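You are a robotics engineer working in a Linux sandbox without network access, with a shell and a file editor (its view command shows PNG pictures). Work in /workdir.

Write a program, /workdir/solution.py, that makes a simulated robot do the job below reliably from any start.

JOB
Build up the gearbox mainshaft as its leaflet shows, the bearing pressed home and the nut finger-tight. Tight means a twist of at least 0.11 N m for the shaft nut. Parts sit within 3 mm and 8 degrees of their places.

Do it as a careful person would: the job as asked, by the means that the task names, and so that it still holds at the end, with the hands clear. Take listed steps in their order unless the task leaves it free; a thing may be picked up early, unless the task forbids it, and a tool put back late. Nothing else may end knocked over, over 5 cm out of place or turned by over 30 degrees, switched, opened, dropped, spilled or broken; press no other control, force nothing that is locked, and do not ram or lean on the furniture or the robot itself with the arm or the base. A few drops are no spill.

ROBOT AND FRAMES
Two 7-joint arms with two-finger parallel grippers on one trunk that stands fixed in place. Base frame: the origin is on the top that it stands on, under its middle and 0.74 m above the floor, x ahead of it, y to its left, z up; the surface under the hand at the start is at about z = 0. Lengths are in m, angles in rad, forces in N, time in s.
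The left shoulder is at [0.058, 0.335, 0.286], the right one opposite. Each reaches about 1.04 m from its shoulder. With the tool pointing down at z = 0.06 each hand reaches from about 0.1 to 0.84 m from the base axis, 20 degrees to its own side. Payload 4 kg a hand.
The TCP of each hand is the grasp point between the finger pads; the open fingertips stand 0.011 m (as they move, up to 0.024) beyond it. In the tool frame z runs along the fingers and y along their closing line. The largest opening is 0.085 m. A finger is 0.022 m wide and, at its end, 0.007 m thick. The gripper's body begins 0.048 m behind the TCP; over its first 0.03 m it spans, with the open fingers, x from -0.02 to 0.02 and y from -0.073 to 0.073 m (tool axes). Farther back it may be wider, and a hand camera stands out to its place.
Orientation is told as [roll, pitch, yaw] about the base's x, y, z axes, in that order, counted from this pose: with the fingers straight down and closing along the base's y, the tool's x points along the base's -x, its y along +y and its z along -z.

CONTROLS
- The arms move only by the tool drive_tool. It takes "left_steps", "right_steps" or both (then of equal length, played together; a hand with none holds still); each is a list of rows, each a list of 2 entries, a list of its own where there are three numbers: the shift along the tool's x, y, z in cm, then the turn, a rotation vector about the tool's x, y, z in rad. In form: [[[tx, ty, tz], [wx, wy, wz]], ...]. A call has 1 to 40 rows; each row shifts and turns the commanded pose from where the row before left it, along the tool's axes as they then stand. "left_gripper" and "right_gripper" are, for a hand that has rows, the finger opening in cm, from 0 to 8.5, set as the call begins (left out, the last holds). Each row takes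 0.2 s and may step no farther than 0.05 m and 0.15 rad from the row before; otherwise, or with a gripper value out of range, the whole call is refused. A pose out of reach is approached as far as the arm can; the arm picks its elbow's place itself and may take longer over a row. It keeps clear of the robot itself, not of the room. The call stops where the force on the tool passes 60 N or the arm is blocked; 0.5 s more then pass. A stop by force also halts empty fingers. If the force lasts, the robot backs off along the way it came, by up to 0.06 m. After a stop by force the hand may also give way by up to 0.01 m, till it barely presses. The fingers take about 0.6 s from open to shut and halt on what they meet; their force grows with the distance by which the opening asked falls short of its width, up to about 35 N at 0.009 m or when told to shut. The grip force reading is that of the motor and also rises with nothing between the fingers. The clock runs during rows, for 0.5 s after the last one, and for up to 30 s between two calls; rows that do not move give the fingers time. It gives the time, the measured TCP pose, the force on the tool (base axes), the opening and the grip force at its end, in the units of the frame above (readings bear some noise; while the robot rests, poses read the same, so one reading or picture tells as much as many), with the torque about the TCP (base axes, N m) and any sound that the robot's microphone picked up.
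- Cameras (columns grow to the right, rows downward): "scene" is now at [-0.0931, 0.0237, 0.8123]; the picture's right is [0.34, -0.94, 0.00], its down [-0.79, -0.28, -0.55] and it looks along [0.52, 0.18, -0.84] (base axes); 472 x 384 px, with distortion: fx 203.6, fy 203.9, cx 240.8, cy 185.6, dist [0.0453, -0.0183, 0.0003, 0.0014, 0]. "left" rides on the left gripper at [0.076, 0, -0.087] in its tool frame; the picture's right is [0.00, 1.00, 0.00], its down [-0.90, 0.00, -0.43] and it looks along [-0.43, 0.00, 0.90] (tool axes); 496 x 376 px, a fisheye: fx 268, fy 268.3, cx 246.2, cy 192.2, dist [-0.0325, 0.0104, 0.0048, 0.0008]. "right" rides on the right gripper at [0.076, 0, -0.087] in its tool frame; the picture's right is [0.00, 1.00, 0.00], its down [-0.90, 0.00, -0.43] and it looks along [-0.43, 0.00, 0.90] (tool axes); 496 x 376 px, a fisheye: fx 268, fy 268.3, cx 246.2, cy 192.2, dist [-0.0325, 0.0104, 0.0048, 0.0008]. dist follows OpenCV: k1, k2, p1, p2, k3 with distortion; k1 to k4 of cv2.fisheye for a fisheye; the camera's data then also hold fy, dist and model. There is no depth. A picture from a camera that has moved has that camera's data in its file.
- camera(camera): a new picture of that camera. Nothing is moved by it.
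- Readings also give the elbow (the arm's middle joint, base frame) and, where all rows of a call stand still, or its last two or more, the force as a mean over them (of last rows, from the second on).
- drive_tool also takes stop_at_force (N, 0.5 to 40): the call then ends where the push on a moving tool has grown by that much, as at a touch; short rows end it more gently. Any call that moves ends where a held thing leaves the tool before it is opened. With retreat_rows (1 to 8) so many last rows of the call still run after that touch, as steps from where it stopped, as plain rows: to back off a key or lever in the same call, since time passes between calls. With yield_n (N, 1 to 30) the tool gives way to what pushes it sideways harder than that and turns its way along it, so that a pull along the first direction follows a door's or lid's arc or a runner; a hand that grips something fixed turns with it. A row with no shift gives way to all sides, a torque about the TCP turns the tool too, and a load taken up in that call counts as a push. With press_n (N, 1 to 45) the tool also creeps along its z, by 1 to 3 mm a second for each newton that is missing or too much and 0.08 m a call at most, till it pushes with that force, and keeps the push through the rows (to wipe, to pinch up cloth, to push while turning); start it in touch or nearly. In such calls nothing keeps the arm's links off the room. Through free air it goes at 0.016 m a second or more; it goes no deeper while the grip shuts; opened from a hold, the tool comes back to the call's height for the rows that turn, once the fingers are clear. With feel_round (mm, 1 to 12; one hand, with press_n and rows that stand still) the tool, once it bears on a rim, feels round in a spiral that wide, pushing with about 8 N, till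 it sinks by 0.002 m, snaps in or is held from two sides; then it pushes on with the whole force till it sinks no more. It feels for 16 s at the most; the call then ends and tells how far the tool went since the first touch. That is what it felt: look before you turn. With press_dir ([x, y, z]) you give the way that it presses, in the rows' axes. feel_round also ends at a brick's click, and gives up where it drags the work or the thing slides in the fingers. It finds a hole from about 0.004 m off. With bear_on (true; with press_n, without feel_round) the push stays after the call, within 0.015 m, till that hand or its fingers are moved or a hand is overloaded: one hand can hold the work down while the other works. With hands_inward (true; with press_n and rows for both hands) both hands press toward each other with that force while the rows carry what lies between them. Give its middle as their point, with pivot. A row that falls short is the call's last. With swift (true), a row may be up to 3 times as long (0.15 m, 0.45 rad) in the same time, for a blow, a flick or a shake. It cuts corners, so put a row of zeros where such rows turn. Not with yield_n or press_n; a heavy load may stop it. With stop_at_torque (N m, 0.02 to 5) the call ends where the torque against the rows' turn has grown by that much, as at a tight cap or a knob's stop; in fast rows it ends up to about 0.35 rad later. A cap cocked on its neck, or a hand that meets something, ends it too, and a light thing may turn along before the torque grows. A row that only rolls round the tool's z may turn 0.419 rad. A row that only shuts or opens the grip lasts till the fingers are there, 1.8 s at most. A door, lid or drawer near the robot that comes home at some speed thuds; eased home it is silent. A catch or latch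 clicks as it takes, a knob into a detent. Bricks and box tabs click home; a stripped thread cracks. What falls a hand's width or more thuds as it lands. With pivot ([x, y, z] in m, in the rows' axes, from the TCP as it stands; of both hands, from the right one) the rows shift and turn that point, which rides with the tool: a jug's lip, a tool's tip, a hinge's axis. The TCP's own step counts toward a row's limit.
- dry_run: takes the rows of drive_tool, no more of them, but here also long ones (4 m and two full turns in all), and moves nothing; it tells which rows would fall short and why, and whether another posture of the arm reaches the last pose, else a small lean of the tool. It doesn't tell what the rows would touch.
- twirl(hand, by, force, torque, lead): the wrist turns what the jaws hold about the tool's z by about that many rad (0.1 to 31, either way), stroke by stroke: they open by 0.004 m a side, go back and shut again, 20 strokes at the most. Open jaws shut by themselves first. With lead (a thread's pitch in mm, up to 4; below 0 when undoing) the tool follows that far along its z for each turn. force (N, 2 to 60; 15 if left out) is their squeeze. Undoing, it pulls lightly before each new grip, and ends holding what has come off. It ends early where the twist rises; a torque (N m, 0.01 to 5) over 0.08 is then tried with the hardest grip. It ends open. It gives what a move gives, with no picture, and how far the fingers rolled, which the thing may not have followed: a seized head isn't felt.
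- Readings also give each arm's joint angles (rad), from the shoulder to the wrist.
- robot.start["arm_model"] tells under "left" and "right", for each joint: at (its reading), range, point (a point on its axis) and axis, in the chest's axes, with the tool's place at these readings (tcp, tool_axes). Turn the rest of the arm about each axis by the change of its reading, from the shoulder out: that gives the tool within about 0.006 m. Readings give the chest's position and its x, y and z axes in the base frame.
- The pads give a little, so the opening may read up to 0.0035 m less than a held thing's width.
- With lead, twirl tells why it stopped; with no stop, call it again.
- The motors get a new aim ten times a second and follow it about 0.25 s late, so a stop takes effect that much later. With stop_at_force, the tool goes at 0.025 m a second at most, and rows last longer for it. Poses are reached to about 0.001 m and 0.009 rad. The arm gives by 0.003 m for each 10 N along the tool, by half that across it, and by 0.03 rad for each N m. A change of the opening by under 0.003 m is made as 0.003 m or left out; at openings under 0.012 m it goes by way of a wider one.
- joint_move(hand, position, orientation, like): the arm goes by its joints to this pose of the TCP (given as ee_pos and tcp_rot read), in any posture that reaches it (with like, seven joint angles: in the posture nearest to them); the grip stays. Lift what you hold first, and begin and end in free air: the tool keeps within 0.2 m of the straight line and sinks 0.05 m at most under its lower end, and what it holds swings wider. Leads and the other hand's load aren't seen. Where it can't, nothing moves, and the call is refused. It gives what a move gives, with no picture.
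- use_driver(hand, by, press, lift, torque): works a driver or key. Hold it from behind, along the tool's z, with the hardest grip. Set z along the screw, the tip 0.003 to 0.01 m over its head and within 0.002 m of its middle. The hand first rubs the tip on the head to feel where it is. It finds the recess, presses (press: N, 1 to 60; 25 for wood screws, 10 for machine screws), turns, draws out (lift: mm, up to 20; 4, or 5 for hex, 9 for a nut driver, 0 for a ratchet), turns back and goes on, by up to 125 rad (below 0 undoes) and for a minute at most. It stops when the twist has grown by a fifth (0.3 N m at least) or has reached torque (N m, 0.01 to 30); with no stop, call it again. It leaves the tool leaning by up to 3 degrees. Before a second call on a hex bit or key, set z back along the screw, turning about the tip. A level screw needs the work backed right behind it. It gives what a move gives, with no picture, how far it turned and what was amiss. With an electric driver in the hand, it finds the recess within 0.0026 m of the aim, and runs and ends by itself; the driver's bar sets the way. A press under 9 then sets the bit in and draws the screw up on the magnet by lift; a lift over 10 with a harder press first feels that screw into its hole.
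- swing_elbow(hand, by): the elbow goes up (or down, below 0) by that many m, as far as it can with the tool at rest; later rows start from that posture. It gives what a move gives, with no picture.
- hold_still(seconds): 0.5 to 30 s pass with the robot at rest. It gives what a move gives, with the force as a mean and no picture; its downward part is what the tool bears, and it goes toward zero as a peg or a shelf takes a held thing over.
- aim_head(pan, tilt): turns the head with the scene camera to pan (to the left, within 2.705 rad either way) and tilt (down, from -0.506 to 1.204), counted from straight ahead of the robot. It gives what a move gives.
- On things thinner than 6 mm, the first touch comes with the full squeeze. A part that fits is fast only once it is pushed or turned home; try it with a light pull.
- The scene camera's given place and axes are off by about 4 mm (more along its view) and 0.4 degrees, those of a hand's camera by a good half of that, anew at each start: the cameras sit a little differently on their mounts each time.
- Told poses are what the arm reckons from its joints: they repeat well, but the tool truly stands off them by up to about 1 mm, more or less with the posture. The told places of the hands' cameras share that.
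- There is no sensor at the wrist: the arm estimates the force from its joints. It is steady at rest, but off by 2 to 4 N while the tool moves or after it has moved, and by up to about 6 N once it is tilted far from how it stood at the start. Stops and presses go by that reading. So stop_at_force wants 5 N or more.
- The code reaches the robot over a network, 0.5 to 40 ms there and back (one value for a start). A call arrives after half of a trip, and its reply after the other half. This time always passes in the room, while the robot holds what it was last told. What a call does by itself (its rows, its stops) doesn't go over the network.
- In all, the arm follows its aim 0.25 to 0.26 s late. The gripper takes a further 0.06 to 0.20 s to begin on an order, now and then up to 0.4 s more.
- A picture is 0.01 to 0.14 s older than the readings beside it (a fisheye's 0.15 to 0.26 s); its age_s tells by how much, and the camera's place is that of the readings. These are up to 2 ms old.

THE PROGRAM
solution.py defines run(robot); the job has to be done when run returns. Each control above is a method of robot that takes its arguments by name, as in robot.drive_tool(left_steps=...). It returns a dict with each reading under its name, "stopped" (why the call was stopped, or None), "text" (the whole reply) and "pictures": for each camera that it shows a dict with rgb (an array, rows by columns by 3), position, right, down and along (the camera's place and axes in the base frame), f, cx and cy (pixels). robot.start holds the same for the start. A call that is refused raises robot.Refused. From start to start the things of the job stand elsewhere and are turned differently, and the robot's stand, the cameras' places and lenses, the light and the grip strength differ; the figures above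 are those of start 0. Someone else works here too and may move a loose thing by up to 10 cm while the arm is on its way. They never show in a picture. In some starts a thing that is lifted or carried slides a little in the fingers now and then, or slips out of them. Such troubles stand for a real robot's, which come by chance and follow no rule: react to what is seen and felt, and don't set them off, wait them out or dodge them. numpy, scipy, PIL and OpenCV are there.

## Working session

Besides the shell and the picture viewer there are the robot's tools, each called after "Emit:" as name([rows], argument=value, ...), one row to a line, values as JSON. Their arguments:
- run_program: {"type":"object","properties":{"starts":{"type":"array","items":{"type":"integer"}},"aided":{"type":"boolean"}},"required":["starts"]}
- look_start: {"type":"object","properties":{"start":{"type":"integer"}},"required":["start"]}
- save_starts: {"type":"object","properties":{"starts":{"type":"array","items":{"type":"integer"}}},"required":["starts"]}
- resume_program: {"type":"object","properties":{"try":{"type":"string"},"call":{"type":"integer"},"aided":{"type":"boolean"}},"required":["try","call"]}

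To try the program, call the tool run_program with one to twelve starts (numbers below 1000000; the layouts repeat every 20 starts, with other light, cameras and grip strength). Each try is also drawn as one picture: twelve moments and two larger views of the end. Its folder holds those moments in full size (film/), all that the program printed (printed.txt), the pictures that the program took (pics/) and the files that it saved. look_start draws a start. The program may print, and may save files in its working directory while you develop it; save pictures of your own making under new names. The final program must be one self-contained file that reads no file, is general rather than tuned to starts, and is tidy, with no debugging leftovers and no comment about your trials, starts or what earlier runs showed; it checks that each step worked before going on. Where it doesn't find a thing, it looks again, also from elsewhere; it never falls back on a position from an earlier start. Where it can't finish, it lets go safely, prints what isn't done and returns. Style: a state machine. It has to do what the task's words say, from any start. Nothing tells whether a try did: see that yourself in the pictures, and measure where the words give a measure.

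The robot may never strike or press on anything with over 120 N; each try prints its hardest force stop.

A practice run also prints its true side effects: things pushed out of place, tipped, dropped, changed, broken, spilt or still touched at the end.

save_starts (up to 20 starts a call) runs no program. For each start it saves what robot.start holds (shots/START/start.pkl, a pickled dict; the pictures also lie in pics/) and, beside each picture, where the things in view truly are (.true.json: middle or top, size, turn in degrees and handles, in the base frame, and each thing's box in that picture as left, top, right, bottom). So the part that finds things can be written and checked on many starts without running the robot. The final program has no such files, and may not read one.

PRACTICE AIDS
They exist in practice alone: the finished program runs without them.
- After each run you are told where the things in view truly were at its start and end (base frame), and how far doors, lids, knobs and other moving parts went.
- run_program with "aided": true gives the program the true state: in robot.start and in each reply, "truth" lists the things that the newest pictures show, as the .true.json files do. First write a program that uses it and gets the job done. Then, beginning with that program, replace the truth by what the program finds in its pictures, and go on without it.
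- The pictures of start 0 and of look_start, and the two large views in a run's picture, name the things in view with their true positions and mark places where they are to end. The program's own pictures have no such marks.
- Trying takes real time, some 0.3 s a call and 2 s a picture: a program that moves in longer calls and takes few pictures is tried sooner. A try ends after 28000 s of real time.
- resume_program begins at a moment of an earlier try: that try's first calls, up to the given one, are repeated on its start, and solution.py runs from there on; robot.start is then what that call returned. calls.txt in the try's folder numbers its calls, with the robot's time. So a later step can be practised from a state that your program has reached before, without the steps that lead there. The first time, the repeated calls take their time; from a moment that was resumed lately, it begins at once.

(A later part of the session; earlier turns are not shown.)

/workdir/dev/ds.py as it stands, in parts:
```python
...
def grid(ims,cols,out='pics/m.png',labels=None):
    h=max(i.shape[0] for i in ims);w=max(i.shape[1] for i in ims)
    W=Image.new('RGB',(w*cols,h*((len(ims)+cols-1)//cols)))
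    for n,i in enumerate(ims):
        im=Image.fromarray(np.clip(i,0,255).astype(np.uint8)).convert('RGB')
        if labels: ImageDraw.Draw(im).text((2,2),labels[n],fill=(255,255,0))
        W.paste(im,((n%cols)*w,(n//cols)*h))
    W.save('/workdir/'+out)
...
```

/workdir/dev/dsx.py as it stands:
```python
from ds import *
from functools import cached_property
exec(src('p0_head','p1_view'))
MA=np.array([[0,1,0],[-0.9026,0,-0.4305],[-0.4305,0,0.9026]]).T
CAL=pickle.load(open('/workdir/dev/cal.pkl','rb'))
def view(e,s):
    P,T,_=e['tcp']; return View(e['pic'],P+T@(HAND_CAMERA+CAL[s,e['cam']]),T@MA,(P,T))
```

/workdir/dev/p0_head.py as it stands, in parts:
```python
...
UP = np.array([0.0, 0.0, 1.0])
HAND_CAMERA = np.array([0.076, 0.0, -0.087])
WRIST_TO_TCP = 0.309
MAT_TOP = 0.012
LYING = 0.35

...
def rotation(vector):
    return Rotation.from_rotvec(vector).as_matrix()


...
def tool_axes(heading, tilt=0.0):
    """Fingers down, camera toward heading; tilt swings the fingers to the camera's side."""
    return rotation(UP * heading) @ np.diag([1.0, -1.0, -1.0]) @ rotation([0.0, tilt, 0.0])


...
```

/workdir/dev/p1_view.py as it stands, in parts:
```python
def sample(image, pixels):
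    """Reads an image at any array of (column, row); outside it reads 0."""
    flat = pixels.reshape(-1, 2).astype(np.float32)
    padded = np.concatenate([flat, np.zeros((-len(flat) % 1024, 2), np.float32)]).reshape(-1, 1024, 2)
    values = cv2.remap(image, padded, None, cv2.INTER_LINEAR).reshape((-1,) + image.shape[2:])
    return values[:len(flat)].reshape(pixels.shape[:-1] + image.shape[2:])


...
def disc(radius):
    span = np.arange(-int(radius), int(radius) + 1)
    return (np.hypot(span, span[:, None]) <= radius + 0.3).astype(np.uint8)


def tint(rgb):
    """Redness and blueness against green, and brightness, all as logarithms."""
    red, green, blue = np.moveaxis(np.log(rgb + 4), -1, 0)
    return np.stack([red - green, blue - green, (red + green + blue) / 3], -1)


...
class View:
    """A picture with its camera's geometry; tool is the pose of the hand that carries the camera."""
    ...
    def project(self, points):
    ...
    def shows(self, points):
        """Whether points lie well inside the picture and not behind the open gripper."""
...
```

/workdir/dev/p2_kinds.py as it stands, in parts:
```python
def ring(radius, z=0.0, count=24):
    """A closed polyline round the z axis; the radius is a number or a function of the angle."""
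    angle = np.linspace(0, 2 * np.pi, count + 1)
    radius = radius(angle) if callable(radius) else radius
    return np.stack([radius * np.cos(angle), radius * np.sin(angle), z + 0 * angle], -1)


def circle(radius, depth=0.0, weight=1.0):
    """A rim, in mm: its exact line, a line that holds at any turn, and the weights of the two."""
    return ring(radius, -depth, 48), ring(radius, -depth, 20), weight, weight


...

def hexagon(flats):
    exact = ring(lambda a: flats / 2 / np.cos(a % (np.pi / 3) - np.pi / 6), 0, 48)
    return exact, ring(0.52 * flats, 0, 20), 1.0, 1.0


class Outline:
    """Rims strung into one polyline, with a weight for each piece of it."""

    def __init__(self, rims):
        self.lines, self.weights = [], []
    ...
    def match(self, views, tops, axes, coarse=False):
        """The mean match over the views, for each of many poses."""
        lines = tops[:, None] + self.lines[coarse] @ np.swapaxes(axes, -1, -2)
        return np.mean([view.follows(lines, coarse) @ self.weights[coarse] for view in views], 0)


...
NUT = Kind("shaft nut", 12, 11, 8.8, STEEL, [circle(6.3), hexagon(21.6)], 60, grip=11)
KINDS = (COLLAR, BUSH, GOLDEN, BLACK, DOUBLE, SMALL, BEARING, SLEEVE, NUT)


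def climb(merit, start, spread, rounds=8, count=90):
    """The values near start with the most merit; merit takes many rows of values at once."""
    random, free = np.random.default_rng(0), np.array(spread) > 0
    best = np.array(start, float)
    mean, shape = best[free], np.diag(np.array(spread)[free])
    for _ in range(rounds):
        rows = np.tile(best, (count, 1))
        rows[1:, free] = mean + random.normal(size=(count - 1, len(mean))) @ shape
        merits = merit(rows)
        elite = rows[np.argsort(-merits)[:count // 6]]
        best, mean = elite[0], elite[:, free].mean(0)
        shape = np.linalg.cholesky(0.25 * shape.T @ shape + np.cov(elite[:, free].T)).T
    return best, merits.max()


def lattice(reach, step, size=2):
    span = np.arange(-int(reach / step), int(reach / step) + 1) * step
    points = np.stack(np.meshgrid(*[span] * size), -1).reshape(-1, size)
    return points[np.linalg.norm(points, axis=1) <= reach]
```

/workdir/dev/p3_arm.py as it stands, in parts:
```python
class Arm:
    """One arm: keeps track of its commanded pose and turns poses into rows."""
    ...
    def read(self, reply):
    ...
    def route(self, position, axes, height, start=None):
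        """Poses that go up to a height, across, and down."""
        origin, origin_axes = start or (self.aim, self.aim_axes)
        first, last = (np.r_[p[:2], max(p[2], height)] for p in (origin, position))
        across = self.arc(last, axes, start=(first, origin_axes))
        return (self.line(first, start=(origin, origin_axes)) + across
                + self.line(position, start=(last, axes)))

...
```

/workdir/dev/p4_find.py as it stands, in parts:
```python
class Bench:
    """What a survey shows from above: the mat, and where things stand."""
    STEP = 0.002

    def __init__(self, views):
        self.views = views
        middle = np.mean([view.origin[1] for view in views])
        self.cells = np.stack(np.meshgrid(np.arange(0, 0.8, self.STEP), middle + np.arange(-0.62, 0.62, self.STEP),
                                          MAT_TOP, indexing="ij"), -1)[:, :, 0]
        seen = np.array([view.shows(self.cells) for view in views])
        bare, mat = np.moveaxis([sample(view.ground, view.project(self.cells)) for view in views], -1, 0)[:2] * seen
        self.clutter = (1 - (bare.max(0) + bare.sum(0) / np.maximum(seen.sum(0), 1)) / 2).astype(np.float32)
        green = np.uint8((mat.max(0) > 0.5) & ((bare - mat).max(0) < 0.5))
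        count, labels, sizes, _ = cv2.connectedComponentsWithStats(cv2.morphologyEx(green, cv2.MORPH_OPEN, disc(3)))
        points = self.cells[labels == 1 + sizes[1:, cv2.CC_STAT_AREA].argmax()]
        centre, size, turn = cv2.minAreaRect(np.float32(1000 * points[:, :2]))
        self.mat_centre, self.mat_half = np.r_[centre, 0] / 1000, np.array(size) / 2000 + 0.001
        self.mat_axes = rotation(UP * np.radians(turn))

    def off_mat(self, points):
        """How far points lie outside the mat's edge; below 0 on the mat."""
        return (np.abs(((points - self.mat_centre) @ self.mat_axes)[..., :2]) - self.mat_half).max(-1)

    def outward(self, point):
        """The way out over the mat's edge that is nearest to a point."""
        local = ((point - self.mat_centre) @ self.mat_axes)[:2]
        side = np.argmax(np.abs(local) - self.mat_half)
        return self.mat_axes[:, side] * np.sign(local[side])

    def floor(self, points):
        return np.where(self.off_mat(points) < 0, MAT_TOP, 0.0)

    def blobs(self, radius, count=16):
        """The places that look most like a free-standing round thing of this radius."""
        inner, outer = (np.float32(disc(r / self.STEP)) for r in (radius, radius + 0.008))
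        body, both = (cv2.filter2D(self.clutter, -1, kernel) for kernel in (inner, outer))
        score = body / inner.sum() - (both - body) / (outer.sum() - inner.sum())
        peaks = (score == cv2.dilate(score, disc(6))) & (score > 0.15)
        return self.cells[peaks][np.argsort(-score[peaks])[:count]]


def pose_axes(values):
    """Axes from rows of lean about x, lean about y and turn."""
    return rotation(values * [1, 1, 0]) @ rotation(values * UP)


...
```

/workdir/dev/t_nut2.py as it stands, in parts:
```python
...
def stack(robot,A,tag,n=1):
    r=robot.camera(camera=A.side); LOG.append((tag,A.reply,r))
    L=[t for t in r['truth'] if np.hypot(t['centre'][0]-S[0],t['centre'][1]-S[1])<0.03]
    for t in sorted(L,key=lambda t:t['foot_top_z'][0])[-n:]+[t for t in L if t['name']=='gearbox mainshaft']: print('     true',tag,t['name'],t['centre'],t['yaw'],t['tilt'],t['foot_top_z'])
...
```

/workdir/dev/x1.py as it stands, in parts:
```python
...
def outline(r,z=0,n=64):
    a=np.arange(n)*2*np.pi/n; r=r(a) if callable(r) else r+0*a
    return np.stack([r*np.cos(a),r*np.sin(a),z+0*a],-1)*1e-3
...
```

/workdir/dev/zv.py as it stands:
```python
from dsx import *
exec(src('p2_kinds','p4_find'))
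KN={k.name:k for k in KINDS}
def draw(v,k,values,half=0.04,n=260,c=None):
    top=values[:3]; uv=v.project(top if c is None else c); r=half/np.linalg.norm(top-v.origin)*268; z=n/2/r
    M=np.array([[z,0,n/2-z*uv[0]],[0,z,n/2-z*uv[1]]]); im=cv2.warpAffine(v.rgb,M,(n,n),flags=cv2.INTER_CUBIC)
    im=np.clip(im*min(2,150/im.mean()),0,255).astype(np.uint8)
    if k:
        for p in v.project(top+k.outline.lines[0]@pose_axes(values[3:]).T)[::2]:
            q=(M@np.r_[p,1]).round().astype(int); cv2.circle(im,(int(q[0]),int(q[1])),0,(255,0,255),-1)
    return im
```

View /workdir/pics/m.png

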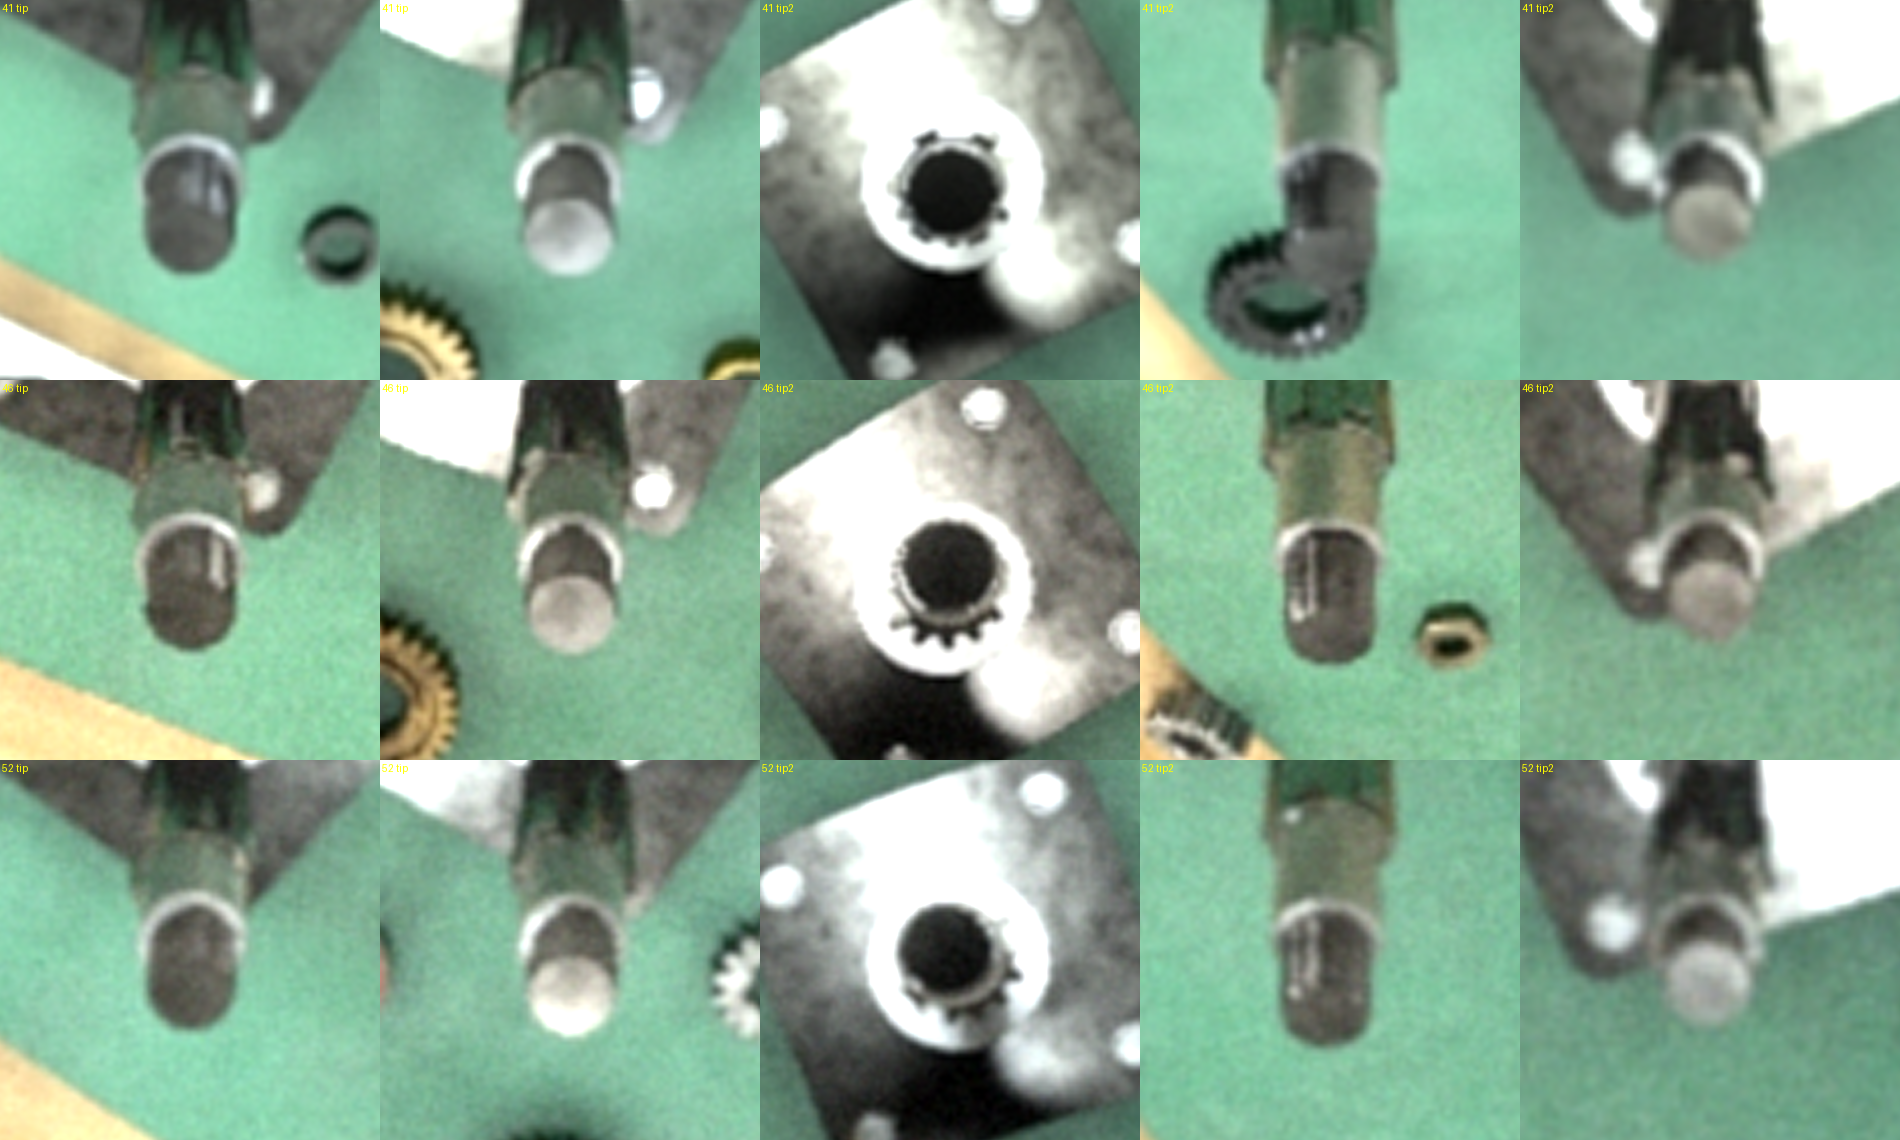

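```bash
cd /workdir/dev; python3 - <<'E'
s=open('p4_find.py').read()
b=s.index('def pose_axes')
s='''class Bench:
    """What a survey shows from above: the mat, where things stand, and how high they may be."""
    STEP, LEVELS = 0.002, (0.012, 0.022, 0.034, 0.05, 0.07, 0.095, 0.125, 0.16, 0.21)

    def __init__(self, views):
        self.views = views
        middle = np.mean([view.origin[1] for view in views])
        self.cells = np.stack(np.meshgrid(np.arange(-0.06, 0.8, self.STEP), middle + np.arange(-0.7, 0.7, self.STEP),
                                          MAT_TOP, indexing="ij"), -1)[:, :, 0]
        seen = np.array([view.shows(self.cells) for view in views])
        bare, mat = np.moveaxis([sample(view.ground, view.project(self.cells)) for view in views], -1, 0)[:2] * seen
        self.clutter = (1 - (bare.max(0) + bare.sum(0) / np.maximum(seen.sum(0), 1)) / 2).astype(np.float32)
        self.surveyed = seen.any(0)
        green = np.uint8((mat.max(0) > 0.5) & ((bare - mat).max(0) < 0.5))
        points = self.cells[largest_patch(cv2.morphologyEx(green, cv2.MORPH_OPEN, disc(3)))]
        centre, size, turn = cv2.minAreaRect(np.float32(1000 * points[:, :2]))
        self.mat_centre, self.mat_half = np.r_[centre, 0] / 1000, np.array(size) / 2000 + 0.001
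        self.mat_axes = rotation(UP * np.radians(turn))
        self.heights = np.full(self.cells.shape[:2], TALLEST, np.float32)
        for view in views:
            self.carve(view)

    def carve(self, view):
        """Nothing stands as high as a point through which the bare ground is seen."""
        for level in self.LEVELS:
            unknown = self.heights > level
            points = self.cells[unknown] + UP * (level - MAT_TOP)
            clear = view.shows(points) & (sample(view.ground, view.project(points))[:, 0] > 0.5)
            self.heights[unknown] = np.where(clear, level * (level > MAT_TOP), self.heights[unknown])

    def around(self, place, radius):
        return np.linalg.norm(self.cells[..., :2] - place[:2], axis=-1) < radius

    def under(self, layer, points):
        """The values of a map at the cells under these points."""
        index = np.rint((points - self.cells[0, 0]) / self.STEP).astype(int)
        return layer[np.clip(index[..., 0], 0, len(layer) - 1), np.clip(index[..., 1], 0, layer.shape[1] - 1)]

    def off_mat(self, points):
        """How far points lie outside the mat's edge; below 0 on the mat."""
        return (np.abs(((points - self.mat_centre) @ self.mat_axes)[..., :2]) - self.mat_half).max(-1)

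    def outward(self, point):
        """The way out over the mat's edge that is nearest to a point."""
        local = ((point - self.mat_centre) @ self.mat_axes)[:2]
        side = np.argmax(np.abs(local) - self.mat_half)
        return self.mat_axes[:, side] * np.sign(local[side])

    def floor(self, points):
        return np.where(self.off_mat(points) < 0, MAT_TOP, 0.0)

    def views_of(self, place):
        showing = [view for view in self.views if view.shows(place)]
        return sorted(showing, key=lambda view: np.linalg.norm(view.origin - place))[:3]

    def roundness(self, radius):
        """How much each cell looks like the middle of a free-standing thing of this radius."""
        inner, outer = (np.float32(disc(r / self.STEP)) for r in (radius, radius + 0.008))
        body, both = (cv2.filter2D(self.clutter, -1, kernel) for kernel in (inner, outer))
        return (body / inner.sum() - (both - body) / (outer.sum() - inner.sum())) * self.surveyed

    def places(self, kind, count):
        """The places that look most like a part of this kind."""
        score = self.roundness(kind.radius)
        likely = score > 0.06
        tops = self.cells[likely] + UP * (self.floor(self.cells[likely]) + kind.height - MAT_TOP)[:, None]
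        total, weight = np.zeros(len(tops)), np.full(len(tops), 0.3)
        for view in self.views:
            shown = view.shows(tops)
            if shown.any():
                total[shown] += kind.outline.match([view], tops[shown], np.eye(3), True)
                weight[shown] += 1
        score[likely] += 1.5 * np.maximum(total / weight, 0.0)
        peaks = likely & (score == cv2.dilate(score, disc(7)))
        return self.cells[peaks][np.argsort(-score[peaks])[:count]]


def find_stand(views, places):
    """The place of the shaft's tip, the turn of its plate and their match, from the plate's outline."""
    def merits(rows, coarse=False):
        tips = np.c_[rows[:, :2], np.full(len(rows), SHAFT_TOP)]
        return PLATE.match(views, tips, rotation(rows[:, 2:] * UP), coarse)

    rows = np.array([[*place[:2], turn] for place in places for turn in np.arange(-7, 8) * np.pi / 30])
    fits = [climb(merits, row, [0.002, 0.002, 0.03]) for row in rows[np.argsort(-merits(rows, True))[:4]]]
    row, merit = max(fits, key=lambda fit: fit[1])
    return np.r_[row[:2], SHAFT_TOP], row[2], merit


def find_tip(views, guess):
    """The middle of the shaft's end face, and its match."""
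    spots = guess + lattice(0.007, 0.001, 3)
    start = spots[np.argmax(TIP.match(views, spots, np.eye(3), True) - 8 * np.abs(spots[:, 2] - guess[2]))]
    return climb(lambda rows: TIP.match(views, rows, np.eye(3)), start, [0.0005, 0.0005, 0.001])


'''+s[b:]
open('p4_find.py','w').write(s)
s=open('p0_head.py').read()
s=s.replace("MAT_TOP = 0.012\n","MAT_TOP, SHAFT_TOP, TALLEST = 0.012, 0.196, 0.27\n")
s=s.replace("HAND_CAMERA = np.array([0.076, 0.0, -0.087])\n","HAND_CAMERA = np.array([0.076, 0.0, -0.087])\nHAND_CAMERA_AXES = np.array([[0.0, 1.0, 0.0], [-0.9026, 0.0, -0.4305], [-0.4305, 0.0, 0.9026]]).T\n")
open('p0_head.py','w').write(s)
s=open('p1_view.py').read()
s=s.replace('''def tint(''','''def largest_patch(mask):
    count, labels = cv2.connectedComponents(np.uint8(mask))
    return labels == 1 + np.argmax(np.bincount(labels.ravel(), minlength=count + 1)[1:])


def tint(''')
open('p1_view.py','w').write(s)
s=open('p2_kinds.py').read()
s=s.replace('''def hexagon(flats):
    exact = ring(lambda a: flats / 2 / np.cos(a % (np.pi / 3) - np.pi / 6), 0, 48)
    return exact, ring(0.52 * flats, 0, 20), 1.0, 1.0
''','''def hexagon(flats):
    exact = ring(lambda a: flats / 2 / np.cos(a % (np.pi / 3) - np.pi / 6), 0, 48)
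    return exact, ring(0.52 * flats, 0, 20), 1.0, 1.0


def edge(start, end):
    line = np.linspace(start, end, 12)[1:-1]
    return line, line, 1.0, 1.0
''')
s=s.replace('''

def climb(''','''TIP = Outline([circle(6), circle(7.5, 14, 0.5), circle(6, 14, 0.25)])
PLATE = Outline([edge(start, end) for start, end in pairwise(ring(52 * 2 ** 0.5, -170, 8)[[1, 3, 5, 7, 1]])])
PAD_CORNERS = np.array([[8.95, 50.5, 0.6], [8.95, 50.6, 9.6], [8.95, 42.5, 9.6], [-10.15, 42.5, 9.6], [-10.15, 42.25, -18.4]])
OPEN_PADS = Outline([edge(start, end) for side in (-1, 1) for start, end in pairwise(PAD_CORNERS * [1, side, 1])])


def climb(''').replace("SLEEVE, NUT)\n\n","SLEEVE, NUT)\n",1) if False else s.replace('''SLEEVE, NUT)
''','''SLEEVE, NUT)
TIP = Outline([circle(6), circle(7.5, 14, 0.5), circle(6, 14, 0.25)])
PLATE = Outline([edge(*ends) for ends in pairwise(ring(52 * 2 ** 0.5, -170, 8)[[1, 3, 5, 7, 1]])])
PAD = np.array([[8.95, 50.5, 0.6], [8.95, 50.6, 9.6], [8.95, 42.5, 9.6], [-10.15, 42.5, 9.6], [-10.15, 42.25, -18.4]])
OPEN_PADS = Outline([edge(*ends) for side in (-1, 1) for ends in pairwise(PAD * [1, side, 1])])
''')
s=s.replace('''def ring(''','''def pairwise(items):
    return zip(items, items[1:])


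def ring(''',1)
s+='''def find_eye(pictures):
    """Where a hand's camera truly sits, from the open pads in its pictures."""
    view = View(dict(pictures[0], rgb=np.mean([picture["rgb"] for picture in pictures], 0)), HAND_CAMERA, HAND_CAMERA_AXES)
    shifts = lattice(0.011, 0.0008, 3)
    start = shifts[OPEN_PADS.match([view], shifts, np.eye(3), True).argmax()]
    return HAND_CAMERA - climb(lambda rows: OPEN_PADS.match([view], rows, np.eye(3)), start, [0.0006] * 3)[0]


'''
open('p2_kinds.py','w').write(s)
E
cat > z12.py <<'E'
from zv import *
import time
e1=[];e6=[];st=[];tp=[];tq=[];miss=[];ims=[]
for s in range(40,60):
    L=log(s)
    for cam in('left','right'):
        E=[e['pic'] for e in L if e['cam']==cam]
        if E: e1.append(find_eye(E[:1])-HAND_CAMERA-CAL[s,cam]); e6.append(find_eye(E[:6])-HAND_CAMERA-CAL[s,cam])
    E=[e for e in L if e['tag']=='survey']; t0=time.time(); B=Bench([view(e,s) for e in E]); t1=time.time()
    T=list({(t['name'],tuple(t['centre'])):t for e in E for t in e['truth']}.values())
    S=np.r_[[t for t in T if t['name']=='gearbox mainshaft'][0]['centre'][:2],0.196]
    r=B.roundness(0.056)*(B.off_mat(B.cells)<0); p=B.cells.reshape(-1,3)[r.argmax()]
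    tip,turn,m=find_stand(B.views_of(p),p[:2]+lattice(0.012,0.003)); st.append([*(tip-S)[:2]*1e3,np.degrees(turn),m])
    W=[view(e,s) for e in L if e['tag'][0] in('tip','tip2')]
    a,m=find_tip([W[4],W[6]],tip); tp.append([*(a-S)*1e3,m]); b,m=find_tip(W[:4],tip); tq.append([*(a-b)*1e3,m])
    for k in KINDS:
        P=B.places(k,16)
        for t in T:
            if t['name']==k.name:
                d=np.linalg.norm(P[:,:2]-t['centre'][:2],axis=1)
                if d.min()>0.007 or d.argmin()>9: miss.append((s,k.name[-6:],int(d.argmin()),round(d.min()*1e3)))
    if s in(41,45,57,58): ims.append(cv2.applyColorMap(np.uint8(np.sqrt(B.heights/0.27)*255),cv2.COLORMAP_TURBO)[::-1,::-1,::-1])
print(t1-t0,time.time()-t1)
for n,a in(('eye1',np.array(e1)*1e3),('eye6',np.array(e6)*1e3),('stand',st),('tip',tp),('tip-4',tq)): print(n,*np.percentile(a,[0,10,50,90,100],axis=0).T.round(2))
print(miss); grid(ims,2)
E
python3 z12.py
```

```text
3.816155195236206 8.512458562850952
eye1 [-0.19 -0.13 -0.    0.09  0.14] [-0.11 -0.04  0.01  0.06  0.1 ] [-0.35 -0.18 -0.04  0.08  0.49]
eye6 [-0.08 -0.03  0.03  0.08  0.14] [-0.06 -0.04 -0.    0.04  0.08] [-0.34 -0.15 -0.05  0.05  0.14]
stand [-1.   -0.43  0.24  1.23  4.23] [-3.17 -1.08  0.02  1.56  3.77] [-0.95 -0.49 -0.02  0.5   0.89] [0.44 0.49 0.57 0.62 0.66]
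tip [-1.08 -0.74 -0.21  0.56  0.66] [-1.26 -0.27  0.33  0.71  0.81] [-3.87 -2.21 -0.11  1.21  2.81] [0.39 0.43 0.49 0.54 0.58]
tip-4 [-0.74 -0.71 -0.15  0.48  0.63] [-0.85 -0.37  0.06  0.45  0.55] [-4.27 -1.79 -0.08  1.18  2.29] [0.33 0.34 0.42 0.48 0.48]
[(40, 'sleeve', 13, 1), (41, 'ft nut', 3, 173), (48, 'e bush', 10, 1), (57, 'e bush', 11, 0)]
```

View /workdir/pics/m.png

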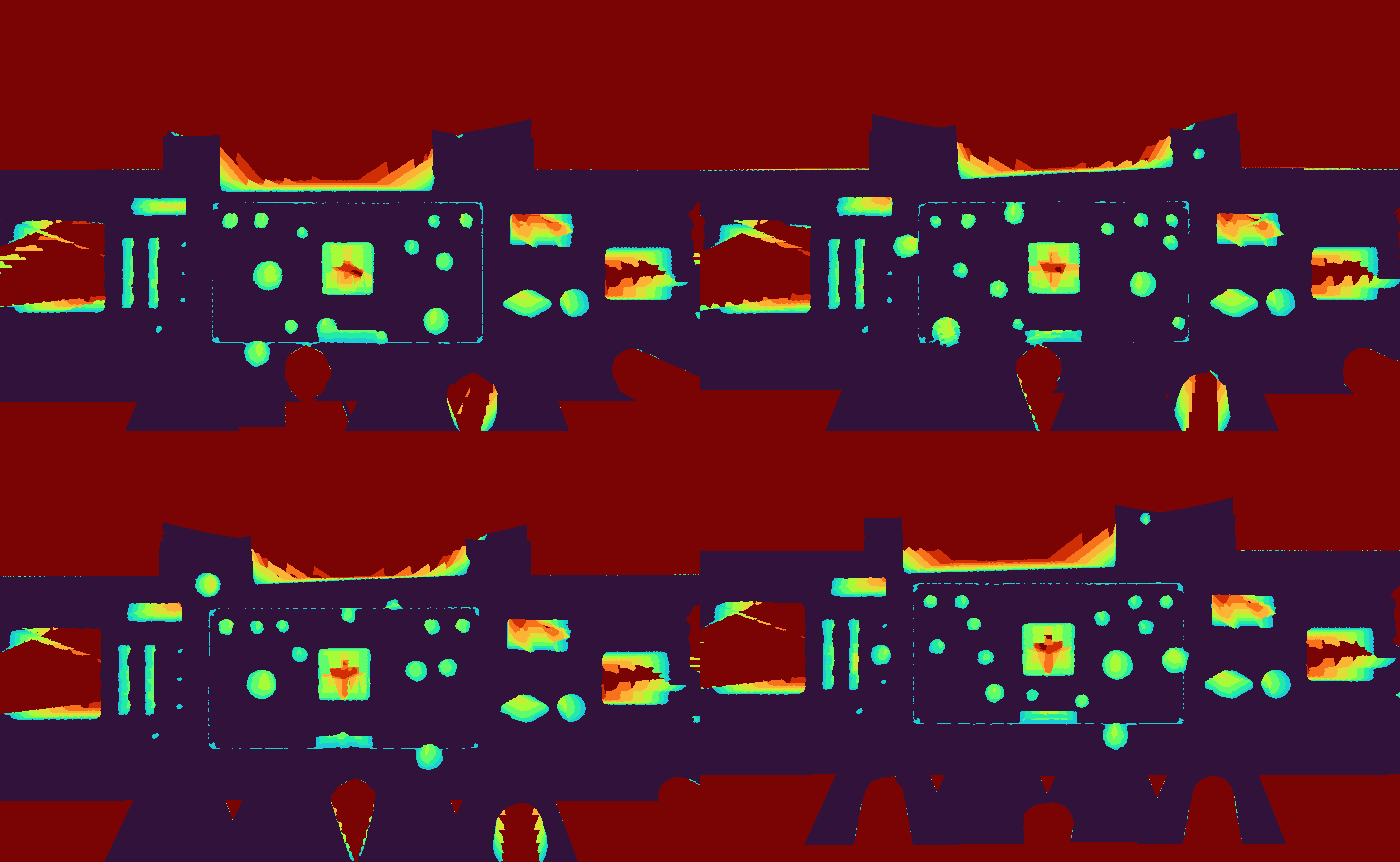

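```bash
cd /workdir; ls dev/p*.py; cat dev/t_nut2.py; grep -rh -i "dry_run" runs/*/calls.txt 2>/dev/null | head -3; grep -rh -i "dry" runs/*/printed.txt 2>/dev/null | head -5 | cut -c1-400; ls runs | tail -3; sed -n 1,200p dev/p2_kinds.py | sed -n 45,110p
```

```text
dev/p0_head.py
dev/p1_view.py
dev/p2_kinds.py
dev/p3_arm.py
dev/p4_find.py
S=np.array([0.365,0.0,0])
def stack(robot,A,tag,n=1):
    r=robot.camera(camera=A.side); LOG.append((tag,A.reply,r))
    L=[t for t in r['truth'] if np.hypot(t['centre'][0]-S[0],t['centre'][1]-S[1])<0.03]
    for t in sorted(L,key=lambda t:t['foot_top_z'][0])[-n:]+[t for t in L if t['name']=='gearbox mainshaft']: print('     true',tag,t['name'],t['centre'],t['yaw'],t['tilt'],t['foot_top_z'])
def run(robot):
    A=Arm(robot,'left')
    A.move(A.position+[0.0012,0,-0.002])
    A.move(np.r_[A.aim[:2],0.21],step=0.002,stop_at_force=6); show(A,'touch'); stack(robot,A,'touch')

    def roll(by,sink=0,step=0.41,**kw):
        n=int(np.ceil(abs(by)/step))
        poses=[(A.aim-UP*sink*i/n,A.aim_axes@rotation([0,0,by*i/n])) for i in range(1,n+1)]
        return A.drive(poses,**kw)
    A.aim_axes=tool_axes(split_axes(A.axes)[0])
    roll(np.pi); show(A,'first')
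    total=np.pi
    for k in range(6):
        A.grip(0.034)
        roll(-5*np.pi/3); show(A,'back')
        A.move(A.aim-UP*(0.00125+(0.002 if k==0 else 0)),opening=0.0,rest=2); show(A,'grip')
        if k<3: roll(5*np.pi/3)
        else: roll(5*np.pi/3,stop_at_torque=0.15)
        show(A,'turn'); total+=5*np.pi/3
        stack(robot,A,'turn')
    A.grip(0.034); roll(-5*np.pi/3); A.grip(0.0)
    for k in range(22):
        roll(0.2 if k<8 else 0.12,rest=1); print(k,round(A.roll,3),A.reply['left_torque'],A.opening,[l for l in A.reply['text'].split('\n') if 'heard' in l])
        if k%3==0: stack(robot,A,'turn')
        if abs(A.reply['left_torque'][2])>0.8: break
    stack(robot,A,'turn')
    A.grip(0.034); show(A,'open'); stack(robot,A,'turn')
    dump()
014_start57
014_start58
014_start59
    def match(self, views, tops, axes, coarse=False):
        """The mean match over the views, for each of many poses."""
        lines = tops[:, None] + self.lines[coarse] @ np.swapaxes(axes, -1, -2)
        return np.mean([view.follows(lines, coarse) @ self.weights[coarse] for view in views], 0)


class Kind:
    """A kind of part. Sizes are given in mm; its poses are those of the middle of its top face."""

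    def __init__(self, name, radius, height, face, colour, rims, period=0, grip=None, perch=0):
        self.name, self.radius, self.height, self.face = name, radius / 1000, height / 1000, face / 1000
        self.grip, self.perch = 2 * (grip or radius) / 1000, perch / 1000
        self.outline, self.period, self.colour = Outline(rims), np.radians(period), colour
        self.ends = Outline([circle(grip or radius)]), Outline([circle(radius, height)])
        self.body = np.vstack([ring(self.grip / 2 - 0.003, 0, 12), ring(self.radius - 0.003, -self.height, 12)])

    def see_through(self, views, tops, axes):
        """A penalty for bare ground that shows where the part would be."""
        points = tops[:, None] + self.body @ np.swapaxes(axes, -1, -2)
        return self.radius / 0.04 * np.mean([sample(view.ground, view.project(points))[..., 0] for view in views], (0, 2))

    def match_lying(self, views, tops, axes, coarse):
        """The match of a part on its side: both of its ends and both of its flanks have to show."""
        axis, along = axes[:, :, 2], np.linspace(0, self.height, 6)[:, None]
        sides = [np.cross(axis, tops - view.origin) for view in views]
        sides = [self.radius * side / np.linalg.norm(side, axis=1, keepdims=True) for side in sides]
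        flanks = [np.mean([view.follows((tops + sign * side)[:, None] - along * axis[:, None], coarse).mean(1)
                           for view, side in zip(views, sides)], 0) for sign in (-1, 1)]
        scores = np.array(flanks + [end.match(views, tops, axes, coarse) for end in self.ends])
        return (scores.mean(0) + scores.min(0)) / 2


STEEL, BRONZE, RED = (0.02, -0.14), (0.15, -0.48), (0.8, -0.1)
SPLINES = toothed(8.8, 10.3, 6)
COLLAR = Kind("thrust collar", 16, 6, 13.5, STEEL, [circle(10.8), circle(16)], perch=7)
BUSH = Kind("bronze bush", 13, 15, 11.7, BRONZE, [circle(10.5), circle(12.85), circle(13, 15, 0.4)])
GOLDEN = Kind("large golden gear", 29, 14, 19, BRONZE,
              [circle(13.4), circle(21.8, 0, 0.6), toothed(25.6, 29.5, 27)], 360 / 27)
BLACK = Kind("black gear", 26, 14, 16, STEEL,
             [circle(13.3, 1), circle(17.8, 0, 0.4), circle(19.2, 0, 0.4), toothed(22.4, 26.2, 24)], 15)
DOUBLE = Kind("double sliding gear", 25, 34, 12.4, STEEL,
              [SPLINES, circle(14.5, 0, 0.7), toothed(17.5, 21.5, 18, 4), toothed(21, 25, 22, 18, 0.5)], 180, grip=20.5)
SMALL = Kind("small splined gear", 19, 14, 13, STEEL, [SPLINES, toothed(15.3, 19.3, 16)], 180)
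BEARING = Kind("ball bearing", 21, 11, 14.3, RED, [circle(7.7), circle(10.9), circle(17.6), circle(21.1)])
SLEEVE = Kind("seal sleeve", 11.5, 10, 9.6, STEEL, [circle(7.9), circle(11.5), circle(11.5, 10, 0.4)])
NUT = Kind("shaft nut", 12, 11, 8.8, STEEL, [circle(6.3), hexagon(21.6)], 60, grip=11)
KINDS = (COLLAR, BUSH, GOLDEN, BLACK, DOUBLE, SMALL, BEARING, SLEEVE, NUT)
TIP = Outline([circle(6), circle(7.5, 14, 0.5), circle(6, 14, 0.25)])
PLATE = Outline([edge(*ends) for ends in pairwise(ring(52 * 2 ** 0.5, -170, 8)[[1, 3, 5, 7, 1]])])
PAD = np.array([[8.95, 50.5, 0.6], [8.95, 50.6, 9.6], [8.95, 42.5, 9.6], [-10.15, 42.5, 9.6], [-10.15, 42.25, -18.4]])
OPEN_PADS = Outline([edge(*ends) for side in (-1, 1) for ends in pairwise(PAD * [1, side, 1])])


def climb(merit, start, spread, rounds=8, count=90):
    """The values near start with the most merit; merit takes many rows of values at once."""
    random, free = np.random.default_rng(0), np.array(spread) > 0
    best = np.array(start, float)
    mean, shape = best[free], np.diag(np.array(spread)[free])
    for _ in range(rounds):
        rows = np.tile(best, (count, 1))
        rows[1:, free] = mean + random.normal(size=(count - 1, len(mean))) @ shape
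        merits = merit(rows)
        elite = rows[np.argsort(-merits)[:count // 6]]
        best, mean = elite[0], elite[:, free].mean(0)
        shape = np.linalg.cholesky(0.25 * shape.T @ shape + np.cov(elite[:, free].T)).T
    return best, merits.max()
```

```bash
cd /workdir; cat > dev/t_dry.py <<'E'
def run(robot):
    A=Arm(robot,'left')
    for p,R in (([0.3,0.3,0.1],tool_axes(0)),([0.145,0.292,0.03],tool_axes(0)),([0.13,0.33,0.03],tool_axes(np.pi,0.5)),([0.9,0.9,0.03],tool_axes(0))):
        P=A.route(np.array(p),R,0.25)
        r=robot.dry_run(left_steps=A.rows(P[:40])); print(len(P),{k:str(v)[:700] for k,v in r.items() if k not in('pictures',)})
E
cat dev/p0_head.py dev/p1_view.py dev/p2_kinds.py dev/p3_arm.py dev/dbg.py dev/t_dry.py > solution.py
```

```text
(no output)
```

Emit:
run_program(starts=[1], aided=true)

```text
start 1: the program ran to its end; ended at 0 s after 4 calls; force stops 0; side effects: none; picture: runs/015_start1/film.png
truly, at the start (base frame, m): thrust collar middle [0.36, 0.485, 0.022], turned -90.0 degrees; bronze bush middle [0.149, 0.363, 0.02], turned 39.0 degrees; large golden gear middle [0.25, 0.41, 0.019], turned -118.0 degrees; thrust collar middle [0.36, 0.423, 0.022], turned -90.0 degrees; double sliding gear middle [0.094, 0.43, 0.02], turned -2.0 degrees; thrust collar middle [0.308, 0.122, 0.015], turned -119.0 degrees; bronze bush middle [0.126, 0.183, 0.02], turned 77.0 degrees; black gear middle [0.159, 0.073, 0.019], turned 131.0 degrees; small splined gear middle [0.279, 0.057, 0.019], turned 155.0 degrees; thrust collar middle [0.36, 0.015, 0.022], turned -90.0 degrees; seal sleeve middle [0.336, 0.34, 0.017], turned 161.0 degrees; ball bearing middle [0.145, 0.292, 0.018], turned -167.0 degrees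; shaft nut middle [0.533, 0.027, 0.006], turned -117.0 degrees; spark plug middle [0.387, 0.592, 0.048], turned -90.0 degrees; dowel pin middle [0.387, 0.63, 0.021], turned -90.0 degrees; dowel pin middle [0.387, 0.668, 0.021], turned -90.0 degrees
truly, at the end (base frame, m): thrust collar middle [0.36, 0.485, 0.022], turned -90.0 degrees; bronze bush middle [0.149, 0.363, 0.02], turned 39.0 degrees; large golden gear middle [0.25, 0.41, 0.019], turned -118.0 degrees; thrust collar middle [0.36, 0.423, 0.022], turned -90.0 degrees; double sliding gear middle [0.094, 0.43, 0.02], turned -2.0 degrees; thrust collar middle [0.308, 0.122, 0.015], turned -119.0 degrees; bronze bush middle [0.126, 0.183, 0.02], turned 77.0 degrees; black gear middle [0.159, 0.073, 0.019], turned 131.0 degrees; small splined gear middle [0.279, 0.057, 0.019], turned 155.0 degrees; thrust collar middle [0.36, 0.015, 0.022], turned -90.0 degrees; seal sleeve middle [0.336, 0.34, 0.017], turned 161.0 degrees; ball bearing middle [0.145, 0.292, 0.018], turned -167.0 degrees; shaft nut middle [0.533, 0.027, 0.006], turned -117.0 degrees; spark plug middle [0.387, 0.592, 0.048], turned -90.0 degrees; dowel pin middle [0.387, 0.63, 0.021], turned -90.0 degrees; dowel pin middle [0.387, 0.668, 0.021], turned -90.0 degrees
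0.02], 'size': [0.026, 0.026, 0.015], 'yaw': 39.0, 'tilt': 0, 'foot_top_z': [0.012, 0.027]}, {'name': 'large golden gear', 'centre': [0.25, 0.41, 0.019], 'size': [0.059, 0.057, 0.014], 'yaw': -118.0, 'tilt': 0, 'foot_top_z': [0.012, 0.026]}, {'name': 'thrust collar', 'centre': [0.36, 0.423, 0.022], 'size': [0.032, 0.032, 0.006], 'yaw': -90.0, 'tilt': 0, 'foot_top_z': [0.019, 0.025]}, {'name': 'double sliding gear', 'centre': [0.094, 0.43, 0.02], 'size': [0.05, 0.05, 0.034], 'yaw': -2.0, 'tilt': 14, '"}
53 {'stopped': 'None', 'text': 'every row is in reach', 'every row is in reach': '', 'truth': "[{'name': 'thrust collar', 'centre': [0.36, 0.485, 0.022], 'size': [0.032, 0.032, 0.006], 'yaw': -90.0, 'tilt': 0, 'foot_top_z': [0.019, 0.025]}, {'name': 'bronze bush', 'centre': [0.149, 0.363, 0.02], 'size': [0.026, 0.026, 0.015], 'yaw': 39.0, 'tilt': 0, 'foot_top_z': [0.012, 0.027]}, {'name': 'large golden gear', 'centre': [0.25, 0.41, 0.019], 'size': [0.059, 0.057, 0.014], 'yaw': -118.0, 'tilt': 0, 'foot_top_z': [0.012, 0.026]}, {'name': 'thrust collar', 'centre': [0.36, 0.423, 0.022], 'size': [0.032, 0.032, 0.006], 'yaw': -90.0, 'tilt': 0, 'foot_top_z': [0.019, 0.025]}, {'name': 'double sliding gear', 'centre': [0.094, 0.43, 0.02], 'size': [0.05, 0.05, 0.034], 'yaw': -2.0, 'tilt': 14, '"}
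30 {'stopped': 'None', 'text': 'left hand would fall short: row 11, 12, 13, 14, 15, 16, 17, 18, 19, 20, 21, 22, 23, 24 (row 11: joint 4 at its end (1 is at the shoulder); short by 0.023 m and 0.122 rad; no clear posture reaches the last pose from here)', 'left hand would fall short': 'row 11, 12, 13, 14, 15, 16, 17, 18, 19, 20, 21, 22, 23, 24 (row 11: joint 4 at its end (1 is at the shoulder); short by 0.023 m and 0.122 rad; no clear posture reaches the last pose from here)', 'truth': "[{'name': 'thrust collar', 'centre': [0.36, 0.485, 0.022], 'size': [0.032, 0.032, 0.006], 'yaw': -90.0, 'tilt': 0, 'foot_top_z': [0.019, 0.025]}, {'name': 'bronze bush', 'centre': [0.149, 0.363, 0.02], 'size': [0.026, 0.026, 0.015], 'yaw': 39.0, 'tilt': 0, 'foot_top_z': [0.012, 0.027]}, {'name': 'large golden gear', 'centre': [0.25, 0.41, 0.019], 'size': [0.059, 0.057, 0.014], 'yaw': -118.0, 'tilt': 0, 'foot_top_z': [0.012, 0.026]}, {'name': 'thrust collar', 'centre': [0.36, 0.423, 0.022], 'size': [0.032, 0.032, 0.006], 'yaw': -90.0, 'tilt': 0, 'foot_top_z': [0.019, 0.025]}, {'name': 'double sliding gear', 'centre': [0.094, 0.43, 0.02], 'size': [0.05, 0.05, 0.034], 'yaw': -2.0, 'tilt': 14, '"}
```

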